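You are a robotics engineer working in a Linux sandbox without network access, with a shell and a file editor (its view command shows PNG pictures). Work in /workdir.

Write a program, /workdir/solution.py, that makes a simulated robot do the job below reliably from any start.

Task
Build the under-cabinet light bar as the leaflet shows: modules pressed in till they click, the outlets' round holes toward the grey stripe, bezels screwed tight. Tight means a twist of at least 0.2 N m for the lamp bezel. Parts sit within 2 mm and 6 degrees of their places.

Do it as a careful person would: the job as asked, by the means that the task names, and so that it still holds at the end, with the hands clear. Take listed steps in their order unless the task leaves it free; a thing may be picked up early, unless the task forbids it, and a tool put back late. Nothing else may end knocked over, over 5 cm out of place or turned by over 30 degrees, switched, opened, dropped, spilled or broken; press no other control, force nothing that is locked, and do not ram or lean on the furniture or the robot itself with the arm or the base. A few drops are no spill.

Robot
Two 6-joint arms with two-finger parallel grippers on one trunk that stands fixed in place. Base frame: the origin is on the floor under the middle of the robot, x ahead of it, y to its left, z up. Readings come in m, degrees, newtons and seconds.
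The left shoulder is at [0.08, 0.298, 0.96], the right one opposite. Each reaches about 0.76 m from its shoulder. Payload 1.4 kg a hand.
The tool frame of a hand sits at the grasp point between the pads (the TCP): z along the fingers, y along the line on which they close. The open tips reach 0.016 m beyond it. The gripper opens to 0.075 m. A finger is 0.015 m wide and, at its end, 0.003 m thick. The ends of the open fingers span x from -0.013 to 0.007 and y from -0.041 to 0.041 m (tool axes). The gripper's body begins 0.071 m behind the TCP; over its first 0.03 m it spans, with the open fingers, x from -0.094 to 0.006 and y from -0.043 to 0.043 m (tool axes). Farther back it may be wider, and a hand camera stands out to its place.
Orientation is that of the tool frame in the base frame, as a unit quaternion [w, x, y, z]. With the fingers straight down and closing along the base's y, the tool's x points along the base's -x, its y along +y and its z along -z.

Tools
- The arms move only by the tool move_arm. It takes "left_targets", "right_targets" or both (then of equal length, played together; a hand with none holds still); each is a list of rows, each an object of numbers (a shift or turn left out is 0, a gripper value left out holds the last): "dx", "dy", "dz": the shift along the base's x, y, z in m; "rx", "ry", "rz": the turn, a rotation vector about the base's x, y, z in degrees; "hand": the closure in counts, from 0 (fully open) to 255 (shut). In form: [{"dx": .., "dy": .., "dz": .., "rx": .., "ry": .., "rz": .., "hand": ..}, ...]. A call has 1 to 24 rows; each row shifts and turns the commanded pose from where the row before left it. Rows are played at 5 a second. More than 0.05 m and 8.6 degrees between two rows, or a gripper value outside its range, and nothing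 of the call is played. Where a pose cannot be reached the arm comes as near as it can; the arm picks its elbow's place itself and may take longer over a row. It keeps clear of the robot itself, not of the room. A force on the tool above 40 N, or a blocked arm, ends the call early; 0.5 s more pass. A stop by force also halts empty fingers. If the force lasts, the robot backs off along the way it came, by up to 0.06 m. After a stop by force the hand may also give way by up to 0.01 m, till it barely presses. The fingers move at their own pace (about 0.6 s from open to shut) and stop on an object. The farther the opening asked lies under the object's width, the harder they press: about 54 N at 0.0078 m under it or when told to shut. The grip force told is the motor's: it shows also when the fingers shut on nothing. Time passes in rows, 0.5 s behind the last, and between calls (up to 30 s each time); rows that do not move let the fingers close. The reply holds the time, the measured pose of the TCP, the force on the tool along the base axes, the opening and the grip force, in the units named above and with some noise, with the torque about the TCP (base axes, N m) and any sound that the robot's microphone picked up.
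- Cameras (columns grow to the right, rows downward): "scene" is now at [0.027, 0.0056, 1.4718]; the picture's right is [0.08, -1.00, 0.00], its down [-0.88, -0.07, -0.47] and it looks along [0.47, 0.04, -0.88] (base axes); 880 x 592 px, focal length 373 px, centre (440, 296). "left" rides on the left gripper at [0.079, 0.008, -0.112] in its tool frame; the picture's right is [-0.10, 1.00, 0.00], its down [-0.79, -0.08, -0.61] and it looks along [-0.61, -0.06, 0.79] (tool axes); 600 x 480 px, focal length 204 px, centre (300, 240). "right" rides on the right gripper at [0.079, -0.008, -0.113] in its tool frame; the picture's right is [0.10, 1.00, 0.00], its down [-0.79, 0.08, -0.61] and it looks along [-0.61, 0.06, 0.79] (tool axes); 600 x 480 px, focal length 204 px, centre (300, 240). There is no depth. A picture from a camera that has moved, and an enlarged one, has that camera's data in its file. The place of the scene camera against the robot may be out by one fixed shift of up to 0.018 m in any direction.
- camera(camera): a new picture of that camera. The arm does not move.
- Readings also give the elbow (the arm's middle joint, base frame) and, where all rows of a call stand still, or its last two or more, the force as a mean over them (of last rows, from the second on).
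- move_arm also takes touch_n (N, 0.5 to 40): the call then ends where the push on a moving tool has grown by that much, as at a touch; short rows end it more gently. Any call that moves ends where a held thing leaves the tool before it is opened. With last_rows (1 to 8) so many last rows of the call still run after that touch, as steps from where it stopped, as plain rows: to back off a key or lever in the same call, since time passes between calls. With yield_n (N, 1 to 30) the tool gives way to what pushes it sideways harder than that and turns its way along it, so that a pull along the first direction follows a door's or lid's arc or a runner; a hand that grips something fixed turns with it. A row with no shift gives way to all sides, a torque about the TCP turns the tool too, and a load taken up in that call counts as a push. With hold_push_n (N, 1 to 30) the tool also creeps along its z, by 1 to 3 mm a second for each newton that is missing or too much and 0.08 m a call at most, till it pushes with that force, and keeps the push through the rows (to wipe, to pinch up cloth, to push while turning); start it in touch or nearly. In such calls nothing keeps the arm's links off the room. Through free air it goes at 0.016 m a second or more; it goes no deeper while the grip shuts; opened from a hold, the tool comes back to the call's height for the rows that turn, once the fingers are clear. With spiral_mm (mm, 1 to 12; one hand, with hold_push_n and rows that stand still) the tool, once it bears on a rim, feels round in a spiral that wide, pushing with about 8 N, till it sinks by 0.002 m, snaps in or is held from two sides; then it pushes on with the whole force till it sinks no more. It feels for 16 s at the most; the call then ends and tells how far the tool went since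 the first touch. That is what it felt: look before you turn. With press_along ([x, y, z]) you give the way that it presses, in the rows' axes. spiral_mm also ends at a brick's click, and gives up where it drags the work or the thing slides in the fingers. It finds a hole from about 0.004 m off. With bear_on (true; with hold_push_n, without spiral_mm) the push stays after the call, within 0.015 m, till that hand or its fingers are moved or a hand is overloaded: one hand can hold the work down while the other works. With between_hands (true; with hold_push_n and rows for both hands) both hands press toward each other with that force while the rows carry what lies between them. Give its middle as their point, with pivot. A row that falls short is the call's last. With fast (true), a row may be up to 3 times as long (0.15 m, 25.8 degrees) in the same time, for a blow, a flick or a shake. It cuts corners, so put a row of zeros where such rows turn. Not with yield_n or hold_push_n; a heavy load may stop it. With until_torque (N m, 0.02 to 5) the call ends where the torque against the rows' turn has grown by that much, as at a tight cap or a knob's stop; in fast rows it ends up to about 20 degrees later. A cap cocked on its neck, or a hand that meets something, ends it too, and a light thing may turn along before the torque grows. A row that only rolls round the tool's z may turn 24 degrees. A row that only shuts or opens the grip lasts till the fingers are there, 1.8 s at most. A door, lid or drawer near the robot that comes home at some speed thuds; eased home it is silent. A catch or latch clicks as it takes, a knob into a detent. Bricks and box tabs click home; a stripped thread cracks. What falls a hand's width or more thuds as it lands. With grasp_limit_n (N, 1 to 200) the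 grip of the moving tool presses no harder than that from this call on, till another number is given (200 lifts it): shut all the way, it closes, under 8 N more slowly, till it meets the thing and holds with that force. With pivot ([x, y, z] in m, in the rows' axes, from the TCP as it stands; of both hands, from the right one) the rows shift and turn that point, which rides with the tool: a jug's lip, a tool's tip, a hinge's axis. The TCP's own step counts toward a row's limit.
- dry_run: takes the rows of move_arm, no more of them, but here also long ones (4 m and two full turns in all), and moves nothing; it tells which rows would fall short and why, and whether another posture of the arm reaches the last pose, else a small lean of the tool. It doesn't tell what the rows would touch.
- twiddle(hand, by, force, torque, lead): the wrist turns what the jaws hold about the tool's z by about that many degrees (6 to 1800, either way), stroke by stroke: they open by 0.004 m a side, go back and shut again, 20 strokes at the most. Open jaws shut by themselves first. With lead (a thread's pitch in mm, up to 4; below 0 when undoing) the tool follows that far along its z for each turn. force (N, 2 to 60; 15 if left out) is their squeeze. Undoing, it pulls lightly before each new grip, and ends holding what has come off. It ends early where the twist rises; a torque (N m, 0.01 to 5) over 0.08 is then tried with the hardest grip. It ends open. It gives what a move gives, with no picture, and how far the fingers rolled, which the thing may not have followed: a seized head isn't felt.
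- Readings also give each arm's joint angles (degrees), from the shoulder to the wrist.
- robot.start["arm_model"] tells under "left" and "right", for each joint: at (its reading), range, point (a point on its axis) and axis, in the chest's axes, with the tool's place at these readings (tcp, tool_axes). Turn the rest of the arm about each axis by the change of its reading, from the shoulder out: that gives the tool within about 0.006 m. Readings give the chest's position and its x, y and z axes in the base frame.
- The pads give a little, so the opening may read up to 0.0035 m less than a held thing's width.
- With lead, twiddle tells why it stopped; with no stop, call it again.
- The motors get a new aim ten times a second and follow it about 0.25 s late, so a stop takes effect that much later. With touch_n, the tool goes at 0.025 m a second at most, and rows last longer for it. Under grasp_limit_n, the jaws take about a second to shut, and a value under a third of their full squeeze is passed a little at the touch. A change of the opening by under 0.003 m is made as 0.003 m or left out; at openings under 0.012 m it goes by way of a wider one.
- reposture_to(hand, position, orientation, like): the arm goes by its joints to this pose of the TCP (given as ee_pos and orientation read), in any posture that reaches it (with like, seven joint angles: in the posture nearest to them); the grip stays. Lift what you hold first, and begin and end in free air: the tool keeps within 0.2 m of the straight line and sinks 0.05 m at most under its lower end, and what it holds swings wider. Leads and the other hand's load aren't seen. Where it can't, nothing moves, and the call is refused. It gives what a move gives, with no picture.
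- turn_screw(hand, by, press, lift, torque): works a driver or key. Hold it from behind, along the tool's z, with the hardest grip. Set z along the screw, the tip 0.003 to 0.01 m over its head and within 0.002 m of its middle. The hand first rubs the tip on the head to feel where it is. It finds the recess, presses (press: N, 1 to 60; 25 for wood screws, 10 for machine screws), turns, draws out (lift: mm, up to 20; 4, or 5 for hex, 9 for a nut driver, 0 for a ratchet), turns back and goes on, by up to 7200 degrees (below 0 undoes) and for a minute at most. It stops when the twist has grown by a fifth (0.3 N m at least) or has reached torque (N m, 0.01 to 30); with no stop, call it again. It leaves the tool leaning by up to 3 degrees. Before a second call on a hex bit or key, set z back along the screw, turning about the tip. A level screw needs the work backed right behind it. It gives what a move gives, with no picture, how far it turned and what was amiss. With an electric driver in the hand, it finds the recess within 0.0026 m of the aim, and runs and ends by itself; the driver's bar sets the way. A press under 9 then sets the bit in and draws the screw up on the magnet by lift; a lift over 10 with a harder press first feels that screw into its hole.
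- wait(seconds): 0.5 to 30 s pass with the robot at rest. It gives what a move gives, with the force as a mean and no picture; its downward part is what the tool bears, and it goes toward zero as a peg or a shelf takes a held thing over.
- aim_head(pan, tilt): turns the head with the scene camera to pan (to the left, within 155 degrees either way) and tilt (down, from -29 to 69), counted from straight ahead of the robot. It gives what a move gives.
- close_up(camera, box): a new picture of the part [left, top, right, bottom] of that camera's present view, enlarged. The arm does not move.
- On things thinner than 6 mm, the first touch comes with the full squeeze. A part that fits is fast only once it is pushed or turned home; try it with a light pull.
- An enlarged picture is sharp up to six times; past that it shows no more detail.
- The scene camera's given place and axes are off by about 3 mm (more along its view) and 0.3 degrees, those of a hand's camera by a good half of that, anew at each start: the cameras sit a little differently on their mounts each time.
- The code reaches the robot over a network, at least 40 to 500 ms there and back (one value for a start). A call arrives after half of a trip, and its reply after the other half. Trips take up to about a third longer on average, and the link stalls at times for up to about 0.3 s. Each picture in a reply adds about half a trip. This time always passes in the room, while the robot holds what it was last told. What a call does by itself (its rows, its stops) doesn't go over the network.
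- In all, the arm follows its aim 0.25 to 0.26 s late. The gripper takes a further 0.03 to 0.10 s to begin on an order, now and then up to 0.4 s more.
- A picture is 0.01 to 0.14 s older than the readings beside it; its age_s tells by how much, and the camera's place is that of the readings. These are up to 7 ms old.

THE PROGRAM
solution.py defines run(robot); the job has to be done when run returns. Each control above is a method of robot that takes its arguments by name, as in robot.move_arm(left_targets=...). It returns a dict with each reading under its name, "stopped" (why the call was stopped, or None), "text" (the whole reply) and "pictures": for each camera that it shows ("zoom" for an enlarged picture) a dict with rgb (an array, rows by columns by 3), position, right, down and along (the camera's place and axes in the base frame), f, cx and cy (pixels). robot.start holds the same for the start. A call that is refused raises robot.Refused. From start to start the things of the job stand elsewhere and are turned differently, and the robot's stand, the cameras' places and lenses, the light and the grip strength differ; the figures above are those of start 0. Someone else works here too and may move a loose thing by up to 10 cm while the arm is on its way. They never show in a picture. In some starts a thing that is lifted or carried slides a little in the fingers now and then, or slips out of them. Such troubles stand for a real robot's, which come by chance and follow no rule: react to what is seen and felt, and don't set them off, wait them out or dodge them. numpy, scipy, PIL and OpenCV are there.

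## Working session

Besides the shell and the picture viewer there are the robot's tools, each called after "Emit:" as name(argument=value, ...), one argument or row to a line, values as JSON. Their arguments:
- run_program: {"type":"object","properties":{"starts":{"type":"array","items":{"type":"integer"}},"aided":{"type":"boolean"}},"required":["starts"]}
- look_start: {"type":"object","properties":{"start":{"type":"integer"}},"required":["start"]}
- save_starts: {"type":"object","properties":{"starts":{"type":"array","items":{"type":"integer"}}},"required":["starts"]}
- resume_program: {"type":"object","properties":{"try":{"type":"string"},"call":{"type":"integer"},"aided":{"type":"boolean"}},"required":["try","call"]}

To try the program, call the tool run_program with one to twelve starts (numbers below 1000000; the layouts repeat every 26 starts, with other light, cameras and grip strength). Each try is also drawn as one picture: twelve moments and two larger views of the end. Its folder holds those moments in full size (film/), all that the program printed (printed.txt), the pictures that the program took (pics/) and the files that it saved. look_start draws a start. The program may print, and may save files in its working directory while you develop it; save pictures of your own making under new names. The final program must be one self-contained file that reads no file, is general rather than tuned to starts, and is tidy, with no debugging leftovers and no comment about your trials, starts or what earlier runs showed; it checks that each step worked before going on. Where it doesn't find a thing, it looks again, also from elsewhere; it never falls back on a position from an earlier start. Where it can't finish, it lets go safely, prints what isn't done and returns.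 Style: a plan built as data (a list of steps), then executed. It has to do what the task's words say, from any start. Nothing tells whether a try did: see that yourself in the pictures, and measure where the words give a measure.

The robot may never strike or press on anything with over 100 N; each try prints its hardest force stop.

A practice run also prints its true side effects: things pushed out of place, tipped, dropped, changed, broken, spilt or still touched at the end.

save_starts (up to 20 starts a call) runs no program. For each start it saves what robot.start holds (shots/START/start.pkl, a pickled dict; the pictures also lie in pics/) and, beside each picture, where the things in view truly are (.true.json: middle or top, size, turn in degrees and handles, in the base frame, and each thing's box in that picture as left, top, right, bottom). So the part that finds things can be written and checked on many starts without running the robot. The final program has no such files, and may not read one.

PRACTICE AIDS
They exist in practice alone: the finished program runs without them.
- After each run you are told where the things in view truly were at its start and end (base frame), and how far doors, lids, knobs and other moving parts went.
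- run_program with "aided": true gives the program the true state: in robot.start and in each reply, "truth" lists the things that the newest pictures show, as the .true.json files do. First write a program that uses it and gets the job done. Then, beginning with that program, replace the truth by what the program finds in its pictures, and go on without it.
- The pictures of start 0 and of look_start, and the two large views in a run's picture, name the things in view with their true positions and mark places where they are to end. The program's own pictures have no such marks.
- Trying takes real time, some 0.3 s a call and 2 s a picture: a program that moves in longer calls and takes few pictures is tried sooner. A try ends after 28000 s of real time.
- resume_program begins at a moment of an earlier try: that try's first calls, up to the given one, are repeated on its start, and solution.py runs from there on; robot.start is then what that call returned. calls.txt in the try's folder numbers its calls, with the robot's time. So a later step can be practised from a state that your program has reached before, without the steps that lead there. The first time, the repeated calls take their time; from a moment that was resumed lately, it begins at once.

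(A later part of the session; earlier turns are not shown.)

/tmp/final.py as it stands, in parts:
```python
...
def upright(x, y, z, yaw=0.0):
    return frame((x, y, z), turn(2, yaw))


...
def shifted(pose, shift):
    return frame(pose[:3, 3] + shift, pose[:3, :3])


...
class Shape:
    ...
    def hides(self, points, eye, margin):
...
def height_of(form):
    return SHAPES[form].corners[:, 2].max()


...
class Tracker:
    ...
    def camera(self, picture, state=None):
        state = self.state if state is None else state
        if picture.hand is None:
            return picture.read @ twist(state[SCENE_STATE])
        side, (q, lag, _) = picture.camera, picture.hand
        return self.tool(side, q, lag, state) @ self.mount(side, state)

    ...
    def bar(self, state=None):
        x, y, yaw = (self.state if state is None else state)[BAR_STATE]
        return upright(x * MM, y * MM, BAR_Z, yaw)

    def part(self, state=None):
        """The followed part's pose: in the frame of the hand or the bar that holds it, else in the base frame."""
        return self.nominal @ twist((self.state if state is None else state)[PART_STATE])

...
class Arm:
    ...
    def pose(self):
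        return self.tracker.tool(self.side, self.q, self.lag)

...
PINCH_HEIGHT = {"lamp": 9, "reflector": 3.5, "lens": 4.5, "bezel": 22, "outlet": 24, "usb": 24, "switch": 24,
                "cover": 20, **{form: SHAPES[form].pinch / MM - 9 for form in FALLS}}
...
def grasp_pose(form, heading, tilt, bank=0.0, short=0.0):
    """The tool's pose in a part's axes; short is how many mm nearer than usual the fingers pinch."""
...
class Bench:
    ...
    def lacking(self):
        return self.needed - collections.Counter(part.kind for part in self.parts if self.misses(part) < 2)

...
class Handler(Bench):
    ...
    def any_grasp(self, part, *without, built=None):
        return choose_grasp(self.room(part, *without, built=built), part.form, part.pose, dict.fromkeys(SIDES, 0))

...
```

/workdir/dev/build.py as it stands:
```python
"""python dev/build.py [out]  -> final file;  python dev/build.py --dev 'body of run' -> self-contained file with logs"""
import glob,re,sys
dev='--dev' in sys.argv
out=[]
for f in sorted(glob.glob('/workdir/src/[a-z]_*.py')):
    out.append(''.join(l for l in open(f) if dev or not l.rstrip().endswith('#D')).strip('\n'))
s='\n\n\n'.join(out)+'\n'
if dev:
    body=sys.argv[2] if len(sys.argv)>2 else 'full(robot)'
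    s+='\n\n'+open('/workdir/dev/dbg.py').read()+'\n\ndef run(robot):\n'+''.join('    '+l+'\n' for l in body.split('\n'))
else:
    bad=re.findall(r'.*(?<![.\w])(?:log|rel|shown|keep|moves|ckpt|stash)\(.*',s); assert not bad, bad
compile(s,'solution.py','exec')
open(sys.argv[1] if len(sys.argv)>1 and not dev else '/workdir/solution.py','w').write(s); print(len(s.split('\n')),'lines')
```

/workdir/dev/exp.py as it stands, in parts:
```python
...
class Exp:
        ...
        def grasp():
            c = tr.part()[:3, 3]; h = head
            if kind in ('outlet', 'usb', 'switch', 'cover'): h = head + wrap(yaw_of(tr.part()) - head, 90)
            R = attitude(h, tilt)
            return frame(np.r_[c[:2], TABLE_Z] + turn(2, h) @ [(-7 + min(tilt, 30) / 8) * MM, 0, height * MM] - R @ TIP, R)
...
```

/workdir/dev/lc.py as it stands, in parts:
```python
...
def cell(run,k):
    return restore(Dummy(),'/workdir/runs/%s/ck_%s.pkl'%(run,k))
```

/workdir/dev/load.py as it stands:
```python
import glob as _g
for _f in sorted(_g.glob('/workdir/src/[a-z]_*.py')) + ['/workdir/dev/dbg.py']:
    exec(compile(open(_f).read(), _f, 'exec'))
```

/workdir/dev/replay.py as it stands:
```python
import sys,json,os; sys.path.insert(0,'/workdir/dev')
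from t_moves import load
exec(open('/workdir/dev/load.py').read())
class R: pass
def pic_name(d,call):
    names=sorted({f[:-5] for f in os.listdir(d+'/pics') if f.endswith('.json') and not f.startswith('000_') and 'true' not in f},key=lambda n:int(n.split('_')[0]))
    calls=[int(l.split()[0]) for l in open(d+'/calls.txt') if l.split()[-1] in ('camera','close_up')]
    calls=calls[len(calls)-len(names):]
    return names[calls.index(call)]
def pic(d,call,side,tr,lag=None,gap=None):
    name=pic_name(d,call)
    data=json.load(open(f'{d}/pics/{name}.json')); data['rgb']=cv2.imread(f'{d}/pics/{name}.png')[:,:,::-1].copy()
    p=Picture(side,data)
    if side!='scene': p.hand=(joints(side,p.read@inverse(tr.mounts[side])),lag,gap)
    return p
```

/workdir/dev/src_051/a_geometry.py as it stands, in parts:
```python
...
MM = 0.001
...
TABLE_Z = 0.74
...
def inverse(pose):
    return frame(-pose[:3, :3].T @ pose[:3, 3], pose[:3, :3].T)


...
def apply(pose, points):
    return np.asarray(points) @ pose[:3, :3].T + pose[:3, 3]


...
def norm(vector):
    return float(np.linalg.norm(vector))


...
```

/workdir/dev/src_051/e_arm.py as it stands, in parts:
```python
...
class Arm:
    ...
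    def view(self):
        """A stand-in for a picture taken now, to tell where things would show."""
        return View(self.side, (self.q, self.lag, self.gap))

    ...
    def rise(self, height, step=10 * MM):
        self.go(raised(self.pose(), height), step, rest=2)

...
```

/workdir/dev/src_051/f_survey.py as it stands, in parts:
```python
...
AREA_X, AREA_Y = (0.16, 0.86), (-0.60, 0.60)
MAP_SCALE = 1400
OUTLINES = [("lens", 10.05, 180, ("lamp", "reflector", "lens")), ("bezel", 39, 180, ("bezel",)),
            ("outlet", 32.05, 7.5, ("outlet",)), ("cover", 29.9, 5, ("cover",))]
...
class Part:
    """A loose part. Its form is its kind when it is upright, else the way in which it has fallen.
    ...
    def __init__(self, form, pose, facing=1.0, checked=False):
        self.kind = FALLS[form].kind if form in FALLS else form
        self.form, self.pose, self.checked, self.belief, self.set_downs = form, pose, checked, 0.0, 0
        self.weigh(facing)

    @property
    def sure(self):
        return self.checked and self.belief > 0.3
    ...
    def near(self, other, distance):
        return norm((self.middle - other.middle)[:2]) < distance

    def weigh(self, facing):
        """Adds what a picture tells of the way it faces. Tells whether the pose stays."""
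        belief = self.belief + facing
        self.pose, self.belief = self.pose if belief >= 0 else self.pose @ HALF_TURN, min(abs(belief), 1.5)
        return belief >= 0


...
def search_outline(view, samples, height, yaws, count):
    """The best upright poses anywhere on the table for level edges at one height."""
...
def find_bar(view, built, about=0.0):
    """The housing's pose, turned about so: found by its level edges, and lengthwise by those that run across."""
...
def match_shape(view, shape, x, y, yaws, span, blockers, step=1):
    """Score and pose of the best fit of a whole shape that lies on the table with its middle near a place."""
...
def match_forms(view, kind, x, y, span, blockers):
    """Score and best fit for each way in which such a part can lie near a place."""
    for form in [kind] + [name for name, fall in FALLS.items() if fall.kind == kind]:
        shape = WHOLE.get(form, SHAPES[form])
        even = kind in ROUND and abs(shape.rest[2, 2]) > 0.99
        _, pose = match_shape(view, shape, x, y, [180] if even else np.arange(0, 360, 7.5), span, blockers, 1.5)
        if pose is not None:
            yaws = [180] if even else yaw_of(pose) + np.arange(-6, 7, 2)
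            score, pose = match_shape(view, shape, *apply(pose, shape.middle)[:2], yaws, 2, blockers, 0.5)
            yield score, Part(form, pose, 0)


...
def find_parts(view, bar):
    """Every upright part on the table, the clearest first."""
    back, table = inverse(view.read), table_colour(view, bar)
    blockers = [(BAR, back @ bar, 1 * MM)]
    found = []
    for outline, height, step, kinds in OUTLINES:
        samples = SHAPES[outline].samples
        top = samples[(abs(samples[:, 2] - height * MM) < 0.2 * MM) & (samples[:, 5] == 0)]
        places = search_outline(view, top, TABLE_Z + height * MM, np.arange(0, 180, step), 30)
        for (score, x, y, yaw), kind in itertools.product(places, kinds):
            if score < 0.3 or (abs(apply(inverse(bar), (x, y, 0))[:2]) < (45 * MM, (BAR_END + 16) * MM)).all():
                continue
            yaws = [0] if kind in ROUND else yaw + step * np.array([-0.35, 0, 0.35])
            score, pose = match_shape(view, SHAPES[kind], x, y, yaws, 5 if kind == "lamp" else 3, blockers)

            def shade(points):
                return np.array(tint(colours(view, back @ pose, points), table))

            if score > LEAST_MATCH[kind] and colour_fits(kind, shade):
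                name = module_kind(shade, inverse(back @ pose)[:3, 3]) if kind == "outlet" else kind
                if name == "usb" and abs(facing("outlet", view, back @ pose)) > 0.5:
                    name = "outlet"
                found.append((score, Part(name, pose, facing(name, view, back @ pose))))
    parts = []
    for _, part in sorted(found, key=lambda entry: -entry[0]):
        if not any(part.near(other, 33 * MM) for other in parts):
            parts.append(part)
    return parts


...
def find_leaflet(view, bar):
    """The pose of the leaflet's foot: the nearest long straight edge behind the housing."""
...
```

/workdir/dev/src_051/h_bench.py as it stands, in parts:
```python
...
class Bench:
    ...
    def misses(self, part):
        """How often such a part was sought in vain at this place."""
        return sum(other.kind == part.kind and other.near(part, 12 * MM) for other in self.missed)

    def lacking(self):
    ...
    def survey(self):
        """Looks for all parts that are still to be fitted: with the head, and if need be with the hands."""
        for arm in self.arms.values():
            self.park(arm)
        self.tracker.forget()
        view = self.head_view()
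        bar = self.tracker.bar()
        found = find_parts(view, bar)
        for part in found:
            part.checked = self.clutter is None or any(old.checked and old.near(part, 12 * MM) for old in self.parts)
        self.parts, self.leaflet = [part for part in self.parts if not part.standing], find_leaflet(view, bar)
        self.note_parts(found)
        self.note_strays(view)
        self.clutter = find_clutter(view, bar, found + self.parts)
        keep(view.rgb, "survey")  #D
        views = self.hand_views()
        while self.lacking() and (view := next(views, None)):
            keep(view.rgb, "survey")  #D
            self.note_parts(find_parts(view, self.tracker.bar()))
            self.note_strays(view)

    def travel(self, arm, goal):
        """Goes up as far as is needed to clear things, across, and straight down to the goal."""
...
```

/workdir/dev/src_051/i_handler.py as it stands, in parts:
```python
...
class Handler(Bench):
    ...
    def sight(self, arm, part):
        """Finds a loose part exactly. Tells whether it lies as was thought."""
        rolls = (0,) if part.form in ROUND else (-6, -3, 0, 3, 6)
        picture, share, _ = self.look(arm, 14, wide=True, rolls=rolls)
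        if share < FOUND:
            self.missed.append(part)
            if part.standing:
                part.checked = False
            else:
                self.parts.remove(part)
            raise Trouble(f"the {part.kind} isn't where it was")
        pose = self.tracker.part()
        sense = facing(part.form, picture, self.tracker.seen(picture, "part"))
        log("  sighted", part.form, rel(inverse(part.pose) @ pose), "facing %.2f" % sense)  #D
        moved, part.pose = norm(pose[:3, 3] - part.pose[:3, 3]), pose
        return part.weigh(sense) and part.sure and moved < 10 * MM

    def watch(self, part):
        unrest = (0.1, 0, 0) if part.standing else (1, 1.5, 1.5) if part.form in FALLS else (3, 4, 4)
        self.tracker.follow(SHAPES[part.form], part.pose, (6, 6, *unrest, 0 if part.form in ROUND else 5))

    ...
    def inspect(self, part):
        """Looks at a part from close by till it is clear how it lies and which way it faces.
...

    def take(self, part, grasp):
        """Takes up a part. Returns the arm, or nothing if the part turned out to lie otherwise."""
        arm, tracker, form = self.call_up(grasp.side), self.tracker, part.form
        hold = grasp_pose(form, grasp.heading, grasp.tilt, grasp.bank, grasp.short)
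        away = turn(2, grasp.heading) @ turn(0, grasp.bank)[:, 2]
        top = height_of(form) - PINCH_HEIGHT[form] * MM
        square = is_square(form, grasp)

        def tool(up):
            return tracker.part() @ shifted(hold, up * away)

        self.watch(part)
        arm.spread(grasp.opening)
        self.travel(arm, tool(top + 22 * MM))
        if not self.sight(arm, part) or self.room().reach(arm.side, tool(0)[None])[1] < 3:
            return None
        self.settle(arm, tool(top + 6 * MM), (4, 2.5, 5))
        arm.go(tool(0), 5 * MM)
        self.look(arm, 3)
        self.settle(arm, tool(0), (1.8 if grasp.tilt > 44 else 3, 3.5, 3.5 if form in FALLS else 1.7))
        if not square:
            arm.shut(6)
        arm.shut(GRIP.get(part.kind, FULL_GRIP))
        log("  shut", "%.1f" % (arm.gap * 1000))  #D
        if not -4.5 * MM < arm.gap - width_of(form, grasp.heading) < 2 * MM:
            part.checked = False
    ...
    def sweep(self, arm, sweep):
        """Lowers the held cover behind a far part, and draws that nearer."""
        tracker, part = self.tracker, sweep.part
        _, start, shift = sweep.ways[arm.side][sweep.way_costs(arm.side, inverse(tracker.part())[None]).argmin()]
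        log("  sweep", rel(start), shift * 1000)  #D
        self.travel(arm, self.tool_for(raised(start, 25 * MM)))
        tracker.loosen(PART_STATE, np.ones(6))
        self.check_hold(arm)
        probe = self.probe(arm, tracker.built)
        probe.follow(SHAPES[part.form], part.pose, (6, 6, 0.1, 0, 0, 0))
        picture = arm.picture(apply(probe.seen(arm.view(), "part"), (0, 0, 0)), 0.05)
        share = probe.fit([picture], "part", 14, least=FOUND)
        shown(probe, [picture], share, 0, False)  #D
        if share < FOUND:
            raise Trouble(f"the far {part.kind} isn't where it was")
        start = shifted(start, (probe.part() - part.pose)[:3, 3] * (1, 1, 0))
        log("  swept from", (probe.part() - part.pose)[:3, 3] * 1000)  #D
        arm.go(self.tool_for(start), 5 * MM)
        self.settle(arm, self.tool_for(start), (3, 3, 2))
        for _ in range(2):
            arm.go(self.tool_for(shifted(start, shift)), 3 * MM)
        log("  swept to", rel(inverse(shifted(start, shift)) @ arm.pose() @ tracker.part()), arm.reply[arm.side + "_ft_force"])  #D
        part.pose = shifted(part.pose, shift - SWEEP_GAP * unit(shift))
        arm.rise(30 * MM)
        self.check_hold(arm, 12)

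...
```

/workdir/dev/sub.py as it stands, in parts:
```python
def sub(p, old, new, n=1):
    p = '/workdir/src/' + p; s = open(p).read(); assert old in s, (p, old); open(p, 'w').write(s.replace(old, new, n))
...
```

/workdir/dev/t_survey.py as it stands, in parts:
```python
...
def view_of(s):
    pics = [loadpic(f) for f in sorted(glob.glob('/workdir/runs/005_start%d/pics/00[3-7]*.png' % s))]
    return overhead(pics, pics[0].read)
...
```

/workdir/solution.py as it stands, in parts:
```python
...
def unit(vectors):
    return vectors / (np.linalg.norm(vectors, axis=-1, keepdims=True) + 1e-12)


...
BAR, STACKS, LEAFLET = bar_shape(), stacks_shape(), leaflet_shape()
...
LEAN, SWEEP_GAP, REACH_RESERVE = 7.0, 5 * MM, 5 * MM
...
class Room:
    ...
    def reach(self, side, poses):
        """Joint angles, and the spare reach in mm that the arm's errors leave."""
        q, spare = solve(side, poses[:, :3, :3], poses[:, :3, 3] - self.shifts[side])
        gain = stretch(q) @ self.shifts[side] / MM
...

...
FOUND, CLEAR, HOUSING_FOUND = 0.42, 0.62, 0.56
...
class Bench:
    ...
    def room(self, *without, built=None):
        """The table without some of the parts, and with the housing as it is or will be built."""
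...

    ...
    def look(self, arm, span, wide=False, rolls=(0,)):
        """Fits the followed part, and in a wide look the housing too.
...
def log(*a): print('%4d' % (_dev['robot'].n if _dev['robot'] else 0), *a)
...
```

```bash
cd /workdir; grep -n "" runs/051_start43/out.txt | grep -v "  fit\|  far" | cut -c1-260 | tail -120
```

```text
679:1044   stray? 701 491 busy 0.410  0.10  on its side 0.15  upside down 0.11
680:1044   stray? 611 585 busy 0.301  0.10  on its side 0.11  upside down 0.07
681:1044   stray? 654 586 busy 0.288  0.10  on its side 0.17  upside down 0.16
682:1044   stray? 831 581 busy 0.470  0.37  on its side 0.62  upside down 0.40
683:1044 survey 0 lens(326,-65) lens(456,-74) lens(422,-163) bezel(329,-194) bezel(751,-297) bezel(344,24)
684:1050 survey 2 lens(326,-65) lens(456,-74) lens(422,-163) bezel(329,-194) bezel(751,-297) bezel(344,24)
685:1050   stray? 655 498 busy 0.315  0.10  on its side 0.24  upside down 0.10
686:1050   stray? 563 503 busy 0.264  0.10  on its side 0.23  upside down 0.17
687:1050   stray? 558 450 busy 0.274  0.24  on its side 0.31  upside down 0.28
688:1050   stray? 556 399 busy 0.234  0.23  on its side 0.34  upside down 0.27
689:1050   stray? 673 548 busy 0.162  0.06  on its side 0.23  upside down 0.02
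690:1050 survey 1 reflector on its side(564,411)! lens(326,-65) lens(456,-74) lens(422,-163) bezel(329,-194) bezel(751,-297) bezel(344,24)
691:1050 ===== right reflector
692:1050 choose reflector on its side [564.2 411.5  75. ] left [ 24.   75.  337.5  27.    0.    0. ]
693:1054   examine reflector on its side [564.2 411.5  75. ] 0.00 0.25 -11.1
694:1054   examine reflector [564.3 408.7 180. ] 0.20 0.13 -52.1
695:1054   examine reflector on its side [567.3 396.7 -90. ] 0.38 0.54 41.2
696:1054   examine reflector upside down [565.8 408.2 180. ] 0.24 0.19 -19.2
697:1056   look 0.56 [-0.5 -4.2  0.1  0.1  6.4  0.7] bar 0.80 [575.1 -30.4  -0. ]
698:1056   sighted reflector on its side [-0.5 -4.2  0.1  0.1  6.4  0.7] facing 1.00
699:1056 choose reflector on its side [552.5 398.9 -91.8] left [26.1 75.  15.  18.  10.   0. ]
700:1060   look 0.28 [0. 0. 0. 0. 0. 0.] bar 0.86 [575.1 -30.4  -0. ]
701:right reflector: the reflector isn't where it was
702:1060 CKPT t15 t=1714
703:1071 head: bar 0.87 0.87 [575.1 -30.4  -0. ] [575.1 -30.4  -0. ]
704:1071 survey 7 reflector(839,570)! lens(326,-65) lens(456,-74) lens(422,-163) bezel(329,-194) bezel(751,-297) bezel(344,24)
705:1071   stray? 651 393 busy 0.390  on its side 0.14
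706:1071   stray? 556 341 busy 0.300  0.31  on its side 0.45  upside down 0.34
707:1071   stray? 554 397 busy 0.275  0.26  on its side 0.37  upside down 0.29
708:1071   stray? 555 451 busy 0.291  0.29  on its side 0.35  upside down 0.32
709:1071   stray? 476 339 busy 0.295  0.28  on its side 0.42  upside down 0.33
710:1071 survey 1 reflector on its side(566,355)! lens(326,-65) lens(456,-74) lens(422,-163) bezel(329,-194) bezel(751,-297) bezel(344,24)
711:1071 ===== right reflector
712:1071 choose reflector on its side [566.9 355.   82.5] left [ 22.6  58.5 180.  -18.    0.    0. ]
713:1076   examine reflector on its side [566.9 355.   82.5] 0.00 0.41 12.1
714:1076   examine reflector [565.9 351.6 180. ] 0.27 0.15 -47.9
715:1076   examine reflector on its side [558.9 345.6  90. ] 0.43 0.57 46.0
716:1076   examine reflector upside down [567.4 351.6 180. ] 0.37 0.20 -18.7
717:1078   look 0.49 [ 0.3 -0.7 -0.   0.   2.7  1.4] bar 0.84 [575.1 -30.4  -0. ]
718:1078   sighted reflector on its side [ 0.3 -0.7 -0.   0.   2.7  1.4] facing 1.00
719:1078 choose reflector on its side [559.7 345.3  91.8] left [ 23.3  58.5 180.   -2.    0.    0. ]
720:1084   look 0.09 [0. 0. 0. 0. 0. 0.] bar 0.92 [575.1 -30.3  -0.1]
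721:right reflector: the reflector isn't where it was
722:1084 CKPT t16 t=1761
723:1097 head: bar 0.87 0.87 [575.1 -30.3  -0.1] [575.1 -30.3  -0.1]
724:1097 survey 7 reflector(839,570)! lens(326,-65) lens(456,-74) lens(422,-162) bezel(329,-194) bezel(344,25) bezel(751,-297)
725:1097   stray? 651 385 busy 0.390  0.04  on its side 0.18  upside down 0.13
726:1097   stray? 557 340 busy 0.301  0.31  on its side 0.45  upside down 0.34
727:1097   stray? 477 338 busy 0.294  0.28  on its side 0.42  upside down 0.32
728:1097   stray? 555 397 busy 0.272  0.26  on its side 0.36  upside down 0.29
729:1097   stray? 701 385 busy 0.387  0.08  on its side 0.11  upside down 0.11
730:1097 survey 1 reflector on its side(567,355)! lens(326,-65) lens(456,-74) lens(422,-162) bezel(329,-194) bezel(344,25) bezel(751,-297)
731:1097 ===== right reflector
732:1097 choose reflector on its side [567.3 355.1  82.5] left [ 22.6  58.5 180.  -18.    0.    0. ]
733:1102   examine reflector on its side [567.3 355.1  82.5] 0.00 0.37 6.5
734:1102   examine reflector [566.3 351.7 180. ] 0.27 0.17 -40.7
735:1102   examine reflector on its side [570.3 345.7  90. ] 0.42 0.49 29.8
736:1102   examine reflector upside down [567.8 351.7 180. ] 0.36 0.22 -15.1
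737:1104   look 0.57 [-0.1 10.7 -0.4 -0.2  2.2  1.9] bar 0.84 [575.3 -30.4  -0.1]
738:1104   sighted reflector on its side [-0.1 10.7 -0.4 -0.2  2.2  1.9] facing 1.00
739:1104 choose reflector on its side [557.4 345.1  92.2] left [23.3 58.5  0.  12.   0.   0. ]
740:1110   look 0.30 [0. 0. 0. 0. 0. 0.] bar 0.00 [575.3 -30.4  -0.1]
741:right reflector: the reflector isn't where it was
742:1110 CKPT t17 t=1807
743:1122 head: bar 0.87 0.87 [575.3 -30.3  -0.1] [575.3 -30.4  -0.1]
744:1122 survey 7 reflector(841,570)! lens(326,-64) lens(422,-162) lens(456,-74) bezel(329,-194) bezel(751,-296) bezel(344,25)
745:1122 ===== right reflector
746:1122 gather reflector [841.1 570.1] 1013.0001015892998 1013.0001015892998
747:1127   examine reflector [841.1 570.1   0. ] 0.00 0.27 -12.3
748:1127   examine reflector [855.6 576.1 180. ] 0.38 0.71 77.7
749:1127   examine reflector on its side [842.1 598.  101.5] 0.46 0.70 76.5
750:1127   examine reflector upside down [855.6 576.1 180. ] 0.45 0.25 -12.1
751:1129   look 0.22 [0. 0. 0. 0. 0. 0.] bar 0.00 [575.3 -30.4  -0.1]
752:right reflector: the reflector isn't where it was
753:1129 CKPT t18 t=1834
754:1140 head: bar 0.87 0.87 [575.3 -30.3  -0.1] [575.3 -30.3  -0.1]
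755:1140 survey 7 reflector(840,570)! lens(326,-64) lens(422,-162) lens(456,-74) bezel(329,-194) bezel(750,-296) bezel(344,25)
756:1140 ===== right reflector
757:1140 gather reflector [840.1 570.1] 1013.0000978723534 1013.0000978723534
758:1145   examine reflector [840.1 570.1   0. ] 0.00 0.22 -22.6
759:1145   examine reflector [814.1 557.1 180. ] 0.07 0.24 -20.7
760:1145   examine reflector on its side [833.5 553.2  71. ] 0.20 0.23 -14.9
761:1145   examine reflector upside down [845.1 548.1 180. ] 0.23 0.21 -18.1
762:1147   look 0.30 [0. 0. 0. 0. 0. 0.] bar 0.00 [575.3 -30.3  -0.1]
763:right reflector: the reflector isn't where it was
764:1147 CKPT t19 t=1865
765:1158 head: bar 0.87 0.87 [575.3 -30.3  -0.1] [575.3 -30.4  -0.1]
766:1158 survey 7 reflector(840,570)! lens(326,-64) lens(422,-162) lens(456,-74) bezel(329,-194) bezel(750,-296) bezel(344,25)
767:1158 ===== right reflector
768:1158 gather reflector [840.1 570.1] 1013.0000978948314 1013.0000978948314
769:1163   examine reflector [840.1 570.1   0. ] 0.00 0.77 89.4
770:1163   examine reflector [850.6 560.6 180. ] 0.23 0.47 27.6
771:1163   examine reflector on its side [839.2 557.   65.5] 0.20 0.22 -16.1
772:1163   examine reflector upside down [850.6 556.6 180. ] 0.29 0.23 -16.0
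773:1165   look 0.18 [0. 0. 0. 0. 0. 0.] bar 0.00 [575.3 -30.4  -0.1]
774:right reflector: the reflector isn't where it was
775:1165 CKPT t20 t=1898
776:1176 head: bar 0.87 0.87 [575.3 -30.3  -0.1] [575.3 -30.3  -0.1]
777:1176 survey 7 reflector(840,570)! lens(326,-64) lens(422,-162) lens(456,-74) bezel(329,-194) bezel(750,-296) bezel(344,25)
778:1176 ===== right reflector
779:1176 gather reflector [840.1 570.1] 1013.0000979158361 1013.0000979158361
780:1181   examine reflector [840.1 570.1   0. ] 0.00 0.29 -9.5
781:1181   examine reflector [853.6 575.6 180. ] 0.24 0.77 91.3
782:1181   examine reflector on its side [841.2 554.   65.5] 0.17 0.23 -13.8
783:1181   examine reflector upside down [853.1 567.1 180. ] 0.32 0.24 -14.7
784:1183   look 0.24 [0. 0. 0. 0. 0. 0.] bar 0.00 [575.3 -30.3  -0.1]
785:right reflector: the reflector isn't where it was
786:1183 CKPT t21 t=1929
787:1194 head: bar 0.87 0.87 [575.3 -30.3  -0.1] [575.3 -30.3  -0.1]
788:1194 survey 7 reflector(840,570)! lens(326,-64) lens(422,-162) lens(456,-74) bezel(329,-194) bezel(750,-296) bezel(344,25)
789:1194 ===== right reflector
790:1194 gather reflector [840.1 570.1] 1013.0000979388058 1013.0000979388058
791:1199   examine reflector [840.1 570.1   0. ] 0.00 0.23 -21.8
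792:1199   examine reflector [814.1 547.6 180. ] 0.08 0.23 -21.7
793:1199   examine reflector on its side [833.8 567.   77. ] 0.22 0.23 -14.3
794:1199   examine reflector upside down [847.6 585.6 180. ] 0.31 0.22 -17.0
795:1201   look 0.36 [0. 0. 0. 0. 0. 0.] bar 0.00 [575.3 -30.3  -0.1]
796:right reflector: the reflector isn't where it was
797:1201 CKPT t22 t=1960
798:1205 GAVE UP
```

```bash
cd /workdir; grep -n "def hides" -A16 src/b_shapes.py; grep -n "def fit" -A48 src/d_tracker.py; grep -n "def edges" -A18 src/d_tracker.py; grep -n "69[0-9] \|72[0-9] " runs/051_start99/out.txt | cut -c1-200 | grep "^[0-9]*:\(69\|72\)" | head -40
```

```text
124:    def hides(self, points, eye, margin):
125-        hidden = np.zeros(len(points), bool)
126-        for planes in self.solids:
127-            height = points @ planes[:, :3].T + planes[:, 3] - margin
128-            climb = (eye - points) @ planes[:, :3].T
129-            cross = -height / np.where(abs(climb) < 1e-12, 1e-12, climb)
130-            enter = np.where(climb <= -1e-12, cross, 0).max(1).clip(0)
131-            hidden |= enter < np.where(climb > -1e-12, cross, 1).min(1).clip(None, 1)
132-        return hidden
133-
134-
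135-class Fallen(Shape):
136-    """A part as it lies after a fall: the origin is under the pinch, x points to the side that comes up next."""
137-
138-    def __init__(self, own, up, next_up, pinch):
139-        super().__init__()
140-        across = unit(np.cross(up, next_up))
227:    def fit(self, pictures, what, span=0, rolls=(0,), least=0.5, enough=0.65):
228-        """Fits the bar or the part, first sought up to span (mm) from where it is expected.
229-
230-        Returns the share of its edges that were found. Under the least share nothing is changed;
231-        with enough, other guesses aren't tried.
232-        """
233-        share, state, cov = self.twin()._best_fit(pictures, what, span, rolls, enough)
234-        if 0 < share < least and pictures[0].hand is not None:
235-            looser = self.twin()
236-            looser.loosen(fading(pictures[0].camera), [2 * JOINT_SCATTER] * 6)
237-            share, state, cov = looser._best_fit(pictures, what, span, rolls, enough)
238-        if share >= least:
239-            self.state, self.cov = state, cov
240-        return share
141:    def edges(self, picture, what):
142-        bar, blockers = self.seen(picture, "bar"), []
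143-        if picture.hand is not None:
144-            blockers.append((hand_shape(picture.hand[2]), self.seen(picture, "hand"), 1.2 * MM))
145-        if what == "part":
146-            blockers.append((self.built, bar, -0.5 * MM))
147-            return visible_edges(picture, self.shape, self.seen(picture, "part"), blockers)
148-        if self.shape is not None and self.holder in (None, "bar", picture.camera):
149-            blockers.append((self.shape, self.seen(picture, "part"), 1.5 * MM))
150-        return visible_edges(picture, self.built, bar, blockers)
151-
152-    def _guesses(self, picture, what, span, rolls, count):
153-        """States for the best of a grid of shifts across the view, and of rolls about it."""
154-        edges = self.edges(picture, what)
155-        if len(edges) < 12:
156-            return []
157-        ray = unit(np.median(edges[:, :3], axis=0))
158-        middle = ray * np.median(np.linalg.norm(edges[:, :3], axis=1))
159-        a = unit(np.cross(ray, (0, 1, 0)))
```

View /workdir/runs/051_start99/fits/0720_look.jpg

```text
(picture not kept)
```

```bash
cd /workdir; cat > /tmp/fix.py <<'EOF'
exec(open('dev/sub.py').read())
sub('src/f_survey.py', """            score, pose = match_shape(view, shape, *apply(pose, shape.middle)[:2], yaws, 2, blockers, 0.5)
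            yield score, Part(form, pose, 0)""",
"""            score, pose = match_shape(view, shape, *apply(pose, shape.middle)[:2], yaws, 2, blockers, 0.5)
        if pose is not None:
            yield score, Part(form, pose, 0)""")
sub('src/f_survey.py', "MAP_SCALE = 1400\n", "MAP_SCALE, JOB_REACH = 1400, 0.52\n")
sub('src/f_survey.py', """        places = search_outline(view, top, TABLE_Z + height * MM, np.arange(0, 180, step), 30)
""", """        places = search_outline(view, top, TABLE_Z + height * MM, np.arange(0, 180, step), 30)
        places = [place for place in places if abs(place[2] - bar[1, 3]) < JOB_REACH]
""")
sub('src/f_survey.py', """        self.weigh(facing)

    @property
    def sure""", """        self.first_seen = self.middle
        self.weigh(facing)

    @property
    def sure""")
sub('src/h_bench.py', """        return sum(other.kind == part.kind and other.near(part, 12 * MM) for other in self.missed)
""", """        return sum(other.near(part, 12 * MM) or norm((other.first_seen - part.middle)[:2]) < 6 * MM
                   for other in self.missed if other.kind == part.kind)

    def screened(self, part, eye, margin):
        \"\"\"Whether the housing stands between a camera and a part's middle.\"\"\"
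        middle, eye = apply(inverse(self.tracker.bar()), [part.middle, eye])
        return self.tracker.built.hides(middle[None], eye, margin)[0]
""")
sub('src/h_bench.py', """        self.parts, self.leaflet = [part for part in self.parts if not part.standing], find_leaflet(view, bar)
""", """        unseen = [part for part in self.parts if self.screened(part, view.read[:3, 3], 10 * MM)
                  and not self.misses(part) and not any(part.near(new, 28 * MM) for new in found)]
        self.parts = [part for part in self.parts if not part.standing or part in unseen]
        self.leaflet = find_leaflet(view, bar)
""")
sub('src/i_handler.py', """        self.travel(arm, tool(top + 22 * MM))
        if not self.sight""", """        self.travel(arm, tool(top + 22 * MM))
        for _ in range(3):
            if self.screened(part, tracker.camera(arm.view())[:3, 3], 2 * MM):
                arm.rise(20 * MM)
        if not self.sight""")
EOF
python /tmp/fix.py; diff -r src dev/src_051 | grep -c '^[<>]'; grep -n "def rise" -A8 src/e_arm.py; grep -n "def view" -A8 src/e_arm.py; grep -n "^def apply" -A4 src/a_geometry.py; cat dev/lc.py; grep -n "lens\|CKPT" runs/051_start99/out.txt | cut -c1-220 | sed -n 1,200p | grep -n "699\|698\|700\|CKPT t" | head -20; ls runs/051_start43/*.pkl | tr '\n' ' '
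```

```text
0
146:    def rise(self, height, step=10 * MM):
147-        self.go(raised(self.pose(), height), step, rest=2)
148-
149-    def bear(self, keys, point, rest=1, **options):
150-        """Goes through pairs of a pose and the force with which a point of the tool is to push there."""
151-        rows = []
152-        self.lag[1] = 1
153-        for pose, force in keys:
154-            q = self.wanted(pose)
42:    def view(self):
43-        """A stand-in for a picture taken now, to tell where things would show."""
44-        return View(self.side, (self.q, self.lag, self.gap))
45-
46-    def wanted(self, pose):
47-        return np.clip(self.tracker.readings(self.side, pose, self.lag), JOINT_LOW + 1, JOINT_HIGH - 1)
48-
49-    def note(self, reply):
50-        q = joints(self.side, read_pose(reply, self.side))
73:def apply(pose, points):
74-    return np.asarray(points) @ pose[:3, :3].T + pose[:3, 3]
75-
76-
77-def yaw_of(pose):
import sys; sys.path.insert(0,'/workdir/dev')
exec(open('/workdir/dev/replay.py').read())
class Dummy:
    Refused=KeyError
    start=None
def cell(run,k):
    return restore(Dummy(),'/workdir/runs/%s/ck_%s.pkl'%(run,k))
9:157: 277 CKPT t1 t=500
16:442: 684 gather lens [700.2  97.9] 5.573521763119764 1010.0001233260155
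18:445: 694 CKPT t2 t=1180
19:447: 707 survey 12 lamp(542,290) lamp(738,240) lamp(507,215) reflector(465,-120) reflector(482,121) reflector(460,39) lens(480,-210) lens(481,-305) lens(700,97)! bezel(710,-21) bezel(325,199) bezel(426,210)
20:449: 707 gather lens [700.2  97.5] 7.58527017053225 1010.0001187045624
21:450: 712   examine lens [700.2  97.5   0. ] 0.00 0.79 21.8
22:451: 712   examine lens [699.7  97.  180. ] 0.81 0.76 20.5
26:456: 714 gather lens [698.9  97.3] 7.494152659470675 1010.0001080901645
28:459: 720 CKPT t3 t=1224
29:461: 733 survey 12 lamp(543,290) lamp(738,240) lamp(507,215) reflector(465,-120) reflector(482,121) reflector(460,39) lens(480,-210) lens(481,-305) lens(700,97)! bezel(710,-21) bezel(325,199) bezel(426,210)
35:482: 752 survey 9 lamp(543,290) lamp(738,240) lamp(507,215) reflector(465,-120) reflector(482,121) reflector(460,39) lens(480,-210) lens(481,-305) lens(699,97)! bezel(710,-21) bezel(325,199) bezel(426,210)
37:501: 764 CKPT t4 t=1326
61:823:1245 CKPT t5 t=2055
72:836:1264 CKPT t6 t=2087
77:842:1276 CKPT t7 t=2103
82:848:1284 CKPT t8 t=2115
87:854:1292 CKPT t9 t=2127
92:860:1300 CKPT t10 t=2139
97:866:1308 CKPT t11 t=2151
102:872:1316 CKPT t12 t=2163
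runs/051_start43/ck_0.pkl runs/051_start43/ck_1.pkl runs/051_start43/ck_10.pkl runs/051_start43/ck_11.pkl runs/051_start43/ck_2.pkl runs/051_start43/ck_3.pkl runs/051_start43/ck_4.pkl runs/051_start43/ck_5.pkl runs/051_start43/ck_6.pkl runs/051_start43/ck_7.pkl runs/051_start43/ck_8.pkl runs/051_start43/ck_9.pkl runs/051_start43/ck_t1.pkl runs/051_start43/ck_t10.pkl runs/051_start43/ck_t11.pkl runs/051_start43/ck_t12.pkl runs/051_start43/ck_t13.pkl runs/051_start43/ck_t14.pkl runs/051_start43/ck_t15.pkl runs/051_start43/ck_t16.pkl runs/051_start43/ck_t17.pkl runs/051_start43/ck_t18.pkl runs/051_start43/ck_t19.pkl runs/051_start43/ck_t2.pkl runs/051_start43/ck_t20.pkl runs/051_start43/ck_t21.pkl runs/051_start43/ck_t22.pkl runs/051_start43/ck_t3.pkl runs/051_start43/ck_t4.pkl runs/051_start43/ck_t5.pkl runs/051_start43/ck_t6.pkl runs/051_start43/ck_t7.pkl runs/051_start43/ck_t8.pkl runs/051_start43/ck_t9.pkl runs/051_start43/exam_0529.pkl runs/051_start43/exam_0545.pkl runs/051_start43/exam_0561.pkl runs/051_start43/exam_0579.pkl runs/051_start43/exam_0597.pkl runs/051_start43/exam_0615.pkl runs/051_start43/exam_0633.pkl runs/051_start43/exam_0649.pkl runs/051_start43/exam_0933.pkl runs/051_start43/exam_0955.pkl runs/051_start43/exam_0977.pkl runs/051_start43/exam_0995.pkl runs/051_start43/exam_1013.pkl runs/051_start43/exam_1031.pkl runs/051_start43/exam_1054.pkl runs/051_start43/exam_1076.pkl runs/051_start43/exam_1102.pkl runs/051_start43/exam_1127.pkl runs/051_start43/exam_1145.pkl runs/051_start43/exam_1163.pkl runs/051_start43/exam_1181.pkl runs/051_start43/exam_1199.pkl runs/051_start43/moves.pkl Traceback (most recent call last):
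  File "/tmp/fix.py", line 2, in <module>
    sub('src/f_survey.py', """            score, pose = match_shape(view, shape, *apply(pose, shape.middle)[:2], yaws, 2, blockers, 0.5)
    ~~~^^^^^^^^^^^^^^^^^^^^^^^^^^^^^^^^^^^^^^^^^^^^^^^^^^^^^^^^^^^^^^^^^^^^^^^^^^^^^^^^^^^^^^^^^^^^^^^^^^^^^^^^^^^^^^^^^^^^^^^^^^^^^^^^^
                yield score, Part(form, pose, 0)""",
                ^^^^^^^^^^^^^^^^^^^^^^^^^^^^^^^^^^^^
    """            score, pose = match_shape(view, shape, *apply(pose, shape.middle)[:2], yaws, 2, blockers, 0.5)
    ^^^^^^^^^^^^^^^^^^^^^^^^^^^^^^^^^^^^^^^^^^^^^^^^^^^^^^^^^^^^^^^^^^^^^^^^^^^^^^^^^^^^^^^^^^^^^^^^^^^^^^^^^^^^^
            if pose is not None:
            ^^^^^^^^^^^^^^^^^^^^
                yield score, Part(form, pose, 0)""")
                ^^^^^^^^^^^^^^^^^^^^^^^^^^^^^^^^^^^^
  File "<string>", line 2, in sub
FileNotFoundError: [Errno 2] No such file or directory: '/workdir/src/src/f_survey.py'
```

```bash
cd /workdir; sed -i "s#sub('src/#sub('#" /tmp/fix.py; python /tmp/fix.py; diff -r src dev/src_051 | grep -c '^[<>]'
cat > /tmp/chk.py <<'EOF'
exec(open('/workdir/dev/lc.py').read())
c = cell('051_start99','t2')
for p in c.parts + list(c.missed): p.first_seen = p.middle
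lens = Part('lens', upright(0.699,0.097,TABLE_Z,180), 1, True)
g = c.any_grasp(lens, *[p for p in c.parts if p.near(lens,0.02)])
print(g, c.misses(lens), c.lacking())
hold = grasp_pose('lens', g.heading, g.tilt, g.bank, g.short)
top = height_of('lens') - PINCH_HEIGHT['lens']*MM
for up in (22,42,62,82):
    tool = lens.pose @ shifted(hold, np.array([0,0,top+up*MM]))
    eye = (tool @ c.tracker.mounts[g.side])[:3,3]
    print(up, eye, c.screened(lens, eye, 2*MM))
print('view eye', c.tracker.camera(c.arm.view())[:3,3])
for k in ('t1','t2','t3',6,9):
    c = cell('051_start43',k)
    for p in c.parts + list(c.missed): p.first_seen = p.middle
    r = Part('reflector', upright(0.642,-0.032,TABLE_Z,180), 1, True)
    eye=np.array([0.027,0.005,1.472])
    print(k, c.screened(r, eye, 10*MM), [(p.kind, bool(c.screened(p, eye, 10*MM))) for p in c.parts if p.pose[0,3]>0.55], c.misses(Part('reflector', upright(0.84,0.57,TABLE_Z,180))))
EOF
python /tmp/chk.py 2>&1 | tail -20; sed -n 823,850p runs/051_start99/out.txt | cut -c1-200; cat runs/051_start99/printed.txt | grep -v done | head -20
```

```text
21
Grasp(cost=np.float64(7.510943721798824), side='left', opening=0.054, heading=np.float64(180.0), tilt=np.float64(48.0), bank=0, short=0) 1 Counter()
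22 [0.6 0.1 0.8] True
42 [0.6 0.1 0.8] True
62 [0.6 0.1 0.8] True
82 [0.6 0.1 0.9] True
view eye [0.6 0.1 0.8]
t1 True [('lamp', False), ('reflector', False), ('bezel', False), ('bezel', False), ('bezel', False)] 0
t2 True [('lamp', False), ('reflector', False), ('bezel', False), ('bezel', False), ('bezel', False)] 0
t3 True [('lamp', False), ('bezel', False), ('bezel', False), ('bezel', False)] 0
6 True [('lamp', False), ('reflector', False), ('bezel', False), ('bezel', False), ('bezel', False)] 0
9 True [('reflector', False), ('bezel', False)] 2
1245 CKPT t5 t=2055
1257 head: bar 0.90 0.90 [626.2  19.2   0.1] [626.2  19.2   0.1]
1257 survey 4 lens on its side(721,40)! bezel(370,-95) bezel(325,199) bezel(426,210)
1257 ===== right lens
1257 choose lens on its side [721.3  40.4  58. ] right [1015.    58.6    0.   -48.     0.     0. ]
1262   examine lens on its side [721.3  40.4  58. ] 0.00 0.15 -20.7
1262   examine lens [715.1  15.  180. ] 0.02 0.05 -16.7
1262   examine lens on its side [ 694.1    1.8 -106.5] 0.09 0.59 3.2
1262   examine lens upside down [716.6  13.  180. ] 0.03 0.10 -15.8
1264   look 0.53 [ 0.6  0.   0.   0.  -0.6  0.1] bar 0.87 [626.2  19.2   0.1]
1264   sighted lens on its side [ 0.6  0.   0.   0.  -0.6  0.1] facing 1.00
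1264 choose lens on its side [ 691.1   -4.5 -115.2] right [1013.6   58.6  180.    40.     0.     0. ]
right lens: the lens is out of reach
1264 CKPT t6 t=2087
1276 head: bar 0.90 0.90 [626.2  19.2   0.1] [626.2  19.2   0.1]
1276 survey 4 lens on its side(691,-4) bezel(370,-95) bezel(325,199) bezel(426,210)
1276 ===== right lens
1276 choose lens on its side [ 691.1   -4.5 -115.2] right [1013.6   58.6  180.    40.     0.     0. ]
right lens: the lens is out of reach
1276 CKPT t7 t=2103
1284 head: bar 0.90 0.90 [626.2  19.2   0.1] [626.2  19.2   0.1]
1284 survey 4 lens on its side(691,-4) bezel(370,-95) bezel(325,199) bezel(426,210)
1284 ===== right lens
1284 choose lens on its side [ 691.1   -4.5 -115.2] right [1013.6   58.6  180.    40.     0.     0. ]
right lens: the lens is out of reach
1284 CKPT t8 t=2115
1292 head: bar 0.90 0.90 [626.2  19.2   0.1] [626.2  19.2   0.1]
1292 survey 4 lens on its side(691,-4) bezel(370,-95) bezel(325,199) bezel(426,210)
```

```bash
cd /workdir; python dev/build.py; awk 'length>120' solution.py; wc -l solution.py; grep -n "#D\|log(\|ckpt\|stash\|shown(\|keep(" solution.py | head; python -m pyflakes solution.py 2>&1 | head; cat dev/t_survey.py | head -40; cat dev/t_count.py | head -30
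```

```text
2830 lines
2829 solution.py
1245:    red, green, blue = np.moveaxis(np.log(np.asarray(rgb, np.float32) + 4) - np.log(table + 4), -1, 0)
1286:    bands = [np.log(colours(picture, pose, patch(x, math.copysign(7.75, eye[1]), (3, 19))) + 6)
1297:    profile = np.log(face.mean(1) + 6).reshape(-1, len(across)).mean(0)
python3.13: No module named pyflakes
exec(open('/workdir/dev/load.py').read())
import json, sys
from PIL import Image
def loadpic(f, cam='scene'):
    d = json.load(open(f.replace('.png', '.json'))); d['rgb'] = np.array(Image.open(f).convert('RGB')); return Picture(cam, d)
def view_of(s):
    pics = [loadpic(f) for f in sorted(glob.glob('/workdir/runs/005_start%d/pics/00[3-7]*.png' % s))]
    return overhead(pics, pics[0].read)
NAMES = {'reflector': 'reflector', 'frosted lens': 'lens', 'end cover': 'cover', 'lamp module': 'lamp', 'lamp bezel': 'bezel', 'outlet module': 'outlet', 'charger module': 'usb', 'switch module': 'switch'}
def truth_of(s):
    seen = {}
    for f in sorted(glob.glob('/workdir/shots/%d/pics/*.true.json' % s)):
        d = json.load(open(f)); d = d if isinstance(d, list) else d.get('things', d)
        for t in d: seen[(NAMES.get(t['name']), tuple(t.get('centre', t.get('middle'))))] = t
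    return [(k[0], np.array(k[1]), t['yaw']) for k, t in seen.items()]
exec(open('/workdir/dev/t_survey.py').read())
import collections
out=[]; ims=[]
for s in range(12):
    t=time.time(); v=view_of(s); bar=find_bar(v,BAR); P=find_parts(v,bar); T=truth_of(s)
    cnt=collections.Counter(p.kind for p in P); E=[]; F=[]
    for k,c,yaw in T:
        m=[p for p in P if p.kind==k and norm(p.pose[:2,3]-c[:2])<0.02]
        if not m: print('  MISSING',k,c*1000); continue
        E.append((m[0].pose[:2,3]-c[:2])*1000)
        if k in('outlet','cover'): F.append('%s%d%s'%(k[0],wrap(yaw_of(m[0].pose)-yaw),'' if m[0].sure else '?'))
    E=np.array(E); print(s,'%.1fs'%(time.time()-t),len(P),''.join(str(cnt[k]) for k in SHAPES),*F)
    out.append((bar,[(p.kind,p.pose) for p in P]))
    l,w,g=tint(cv2.GaussianBlur(v.image,(0,0),2),table_colour(v,bar))
    im=np.zeros(l.shape+(3,),np.uint8); im[w<-0.2]=(90,0,0); im[w<-0.33]=(255,0,0); im[w>0.45]=(0,0,255); im[abs(g)>0.1]=(0,255,0); im[(abs(g)>0.1)&(l>0.0)&(w<0.45)&(g>0.25)]=(0,90,0); ims.append(im)
pickle.dump(out,open('/workdir/dev/layouts.pkl','wb'))
sys.path.insert(0,'dev'); import sheet; sheet.sheet(ims,'/tmp/s.png',240,1760)
```

```bash
cd /workdir; cat > /tmp/fix2.py <<'EOF'
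exec(open('dev/sub.py').read())
sub('i_handler.py', """        for _ in range(3):
            if self.screened(part, tracker.camera(arm.view())[:3, 3], 2 * MM):
                arm.rise(20 * MM)
        if not self.sight(arm, part) or self.room().reach(arm.side, tool(0)[None])[1] < 3:
            return None
""", """        if not self.home_in(arm, part) or self.room().reach(arm.side, tool(0)[None])[1] < 3:
            return None
""")
sub('i_handler.py', """    def take(self, part, grasp):
""", """    def home_in(self, arm, part):
        \"\"\"The last look before a grasp. A part that the housing hides from here is first sighted from elsewhere.\"\"\"
        if not self.screened(part, self.tracker.camera(arm.view())[:3, 3], 0):
            return self.sight(arm, part)
        log("  SCREENED", part.form, part.sighted)  #D
        if not part.sighted:
            self.inspect(part)
            return False
        return self.look(arm, 6, wide=True)[2] >= HOUSING_FOUND or self.sight(arm, part)

    def take(self, part, grasp):
""")
sub('i_handler.py', """        moved, part.pose = norm(pose[:3, 3] - part.pose[:3, 3]), pose
""", """        moved, part.pose, part.sighted = norm(pose[:3, 3] - part.pose[:3, 3]), pose, True
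""")
sub('i_handler.py', """        part.pose = shifted(part.pose, shift - SWEEP_GAP * unit(shift))
""", """        part.pose, part.sighted = shifted(part.pose, shift - SWEEP_GAP * unit(shift)), False
""")
sub('f_survey.py', "        self.first_seen = self.middle\n", "        self.first_seen, self.sighted = self.middle, False\n")
EOF
python /tmp/fix2.py; grep -n "look\|CKPT" runs/051_start99/out.txt | sed -n '/^44[0-9]:\|^45[0-9]:/p' | cut -c1-160
cat > /tmp/chk.py <<'EOF'
exec(open('/workdir/dev/lc.py').read())
c = cell('051_start99','t2')
for p in c.parts + list(c.missed): p.first_seen, p.sighted = p.middle, False
lens = Part('lens', upright(0.699,0.097,TABLE_Z,180), 1, True)
c.watch(lens)
calls=[]
c.inspect=lambda p: calls.append('inspect'); c.sight=lambda a,p: calls.append('sight'); c.look=lambda *a,**k:(calls.append('look'),0,0.8)
print(c.home_in(c.arm, lens), calls); lens.sighted=True
print(c.home_in(c.arm, lens), calls)
near = Part('lens', upright(0.45,0.097,TABLE_Z,180), 1, True)
print(c.screened(near, np.array([0.35,0.1,0.85]), 0), c.screened(near, np.array([0.55,0.1,0.85]), 0))
EOF
python /tmp/chk.py 2>&1 | tail; timeout 100 python - <<'EOF' 2>&1 | tail -5
exec(open('/workdir/dev/t_survey.py').read())
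for s in (0,3,7):
    v=view_of(s); bar=find_bar(v,BAR); P=find_parts(v,bar); print(s,len(P), max(abs(p.pose[1,3]-bar[1,3]) for p in P))
    print([ (round(sc,2),p.form) for sc,p in match_forms(v,'lens',0.5,0.0,15,[])][:1])
EOF
python dev/build.py; awk 'length>120' solution.py; python -c "import solution"; rm -rf dev/src_052; cp -r src dev/src_052; cp solution.py dev/solution_052.py
```

```text
440: 684 CKPT 6 t=1159
443: 694   look 0.00 [-0. -0. -0.  0.  0.  0.] bar 0.69 [625.8  20.4  -0.4]
445: 694 CKPT t2 t=1180
454: 714   look 0.71 [-0.3  0.3  0.   0.   0.   0. ] bar 0.79 [625.9  19.1  -0.1]
457: 720   look 0.00 [-0. -0. -0.  0.  0.  0.] bar 0.65 [625.9  19.1  -0.1]
459: 720 CKPT t3 t=1224
 694   SCREENED lens False
False ['inspect']
 694   SCREENED lens True
True ['inspect', 'look']
False False
[(0.16, 'lens')]
3 18 0.35516851540616245
[(0.16, 'lens')]
7 18 0.3510621443059983
[(0.16, 'lens')]
2836 lines
```

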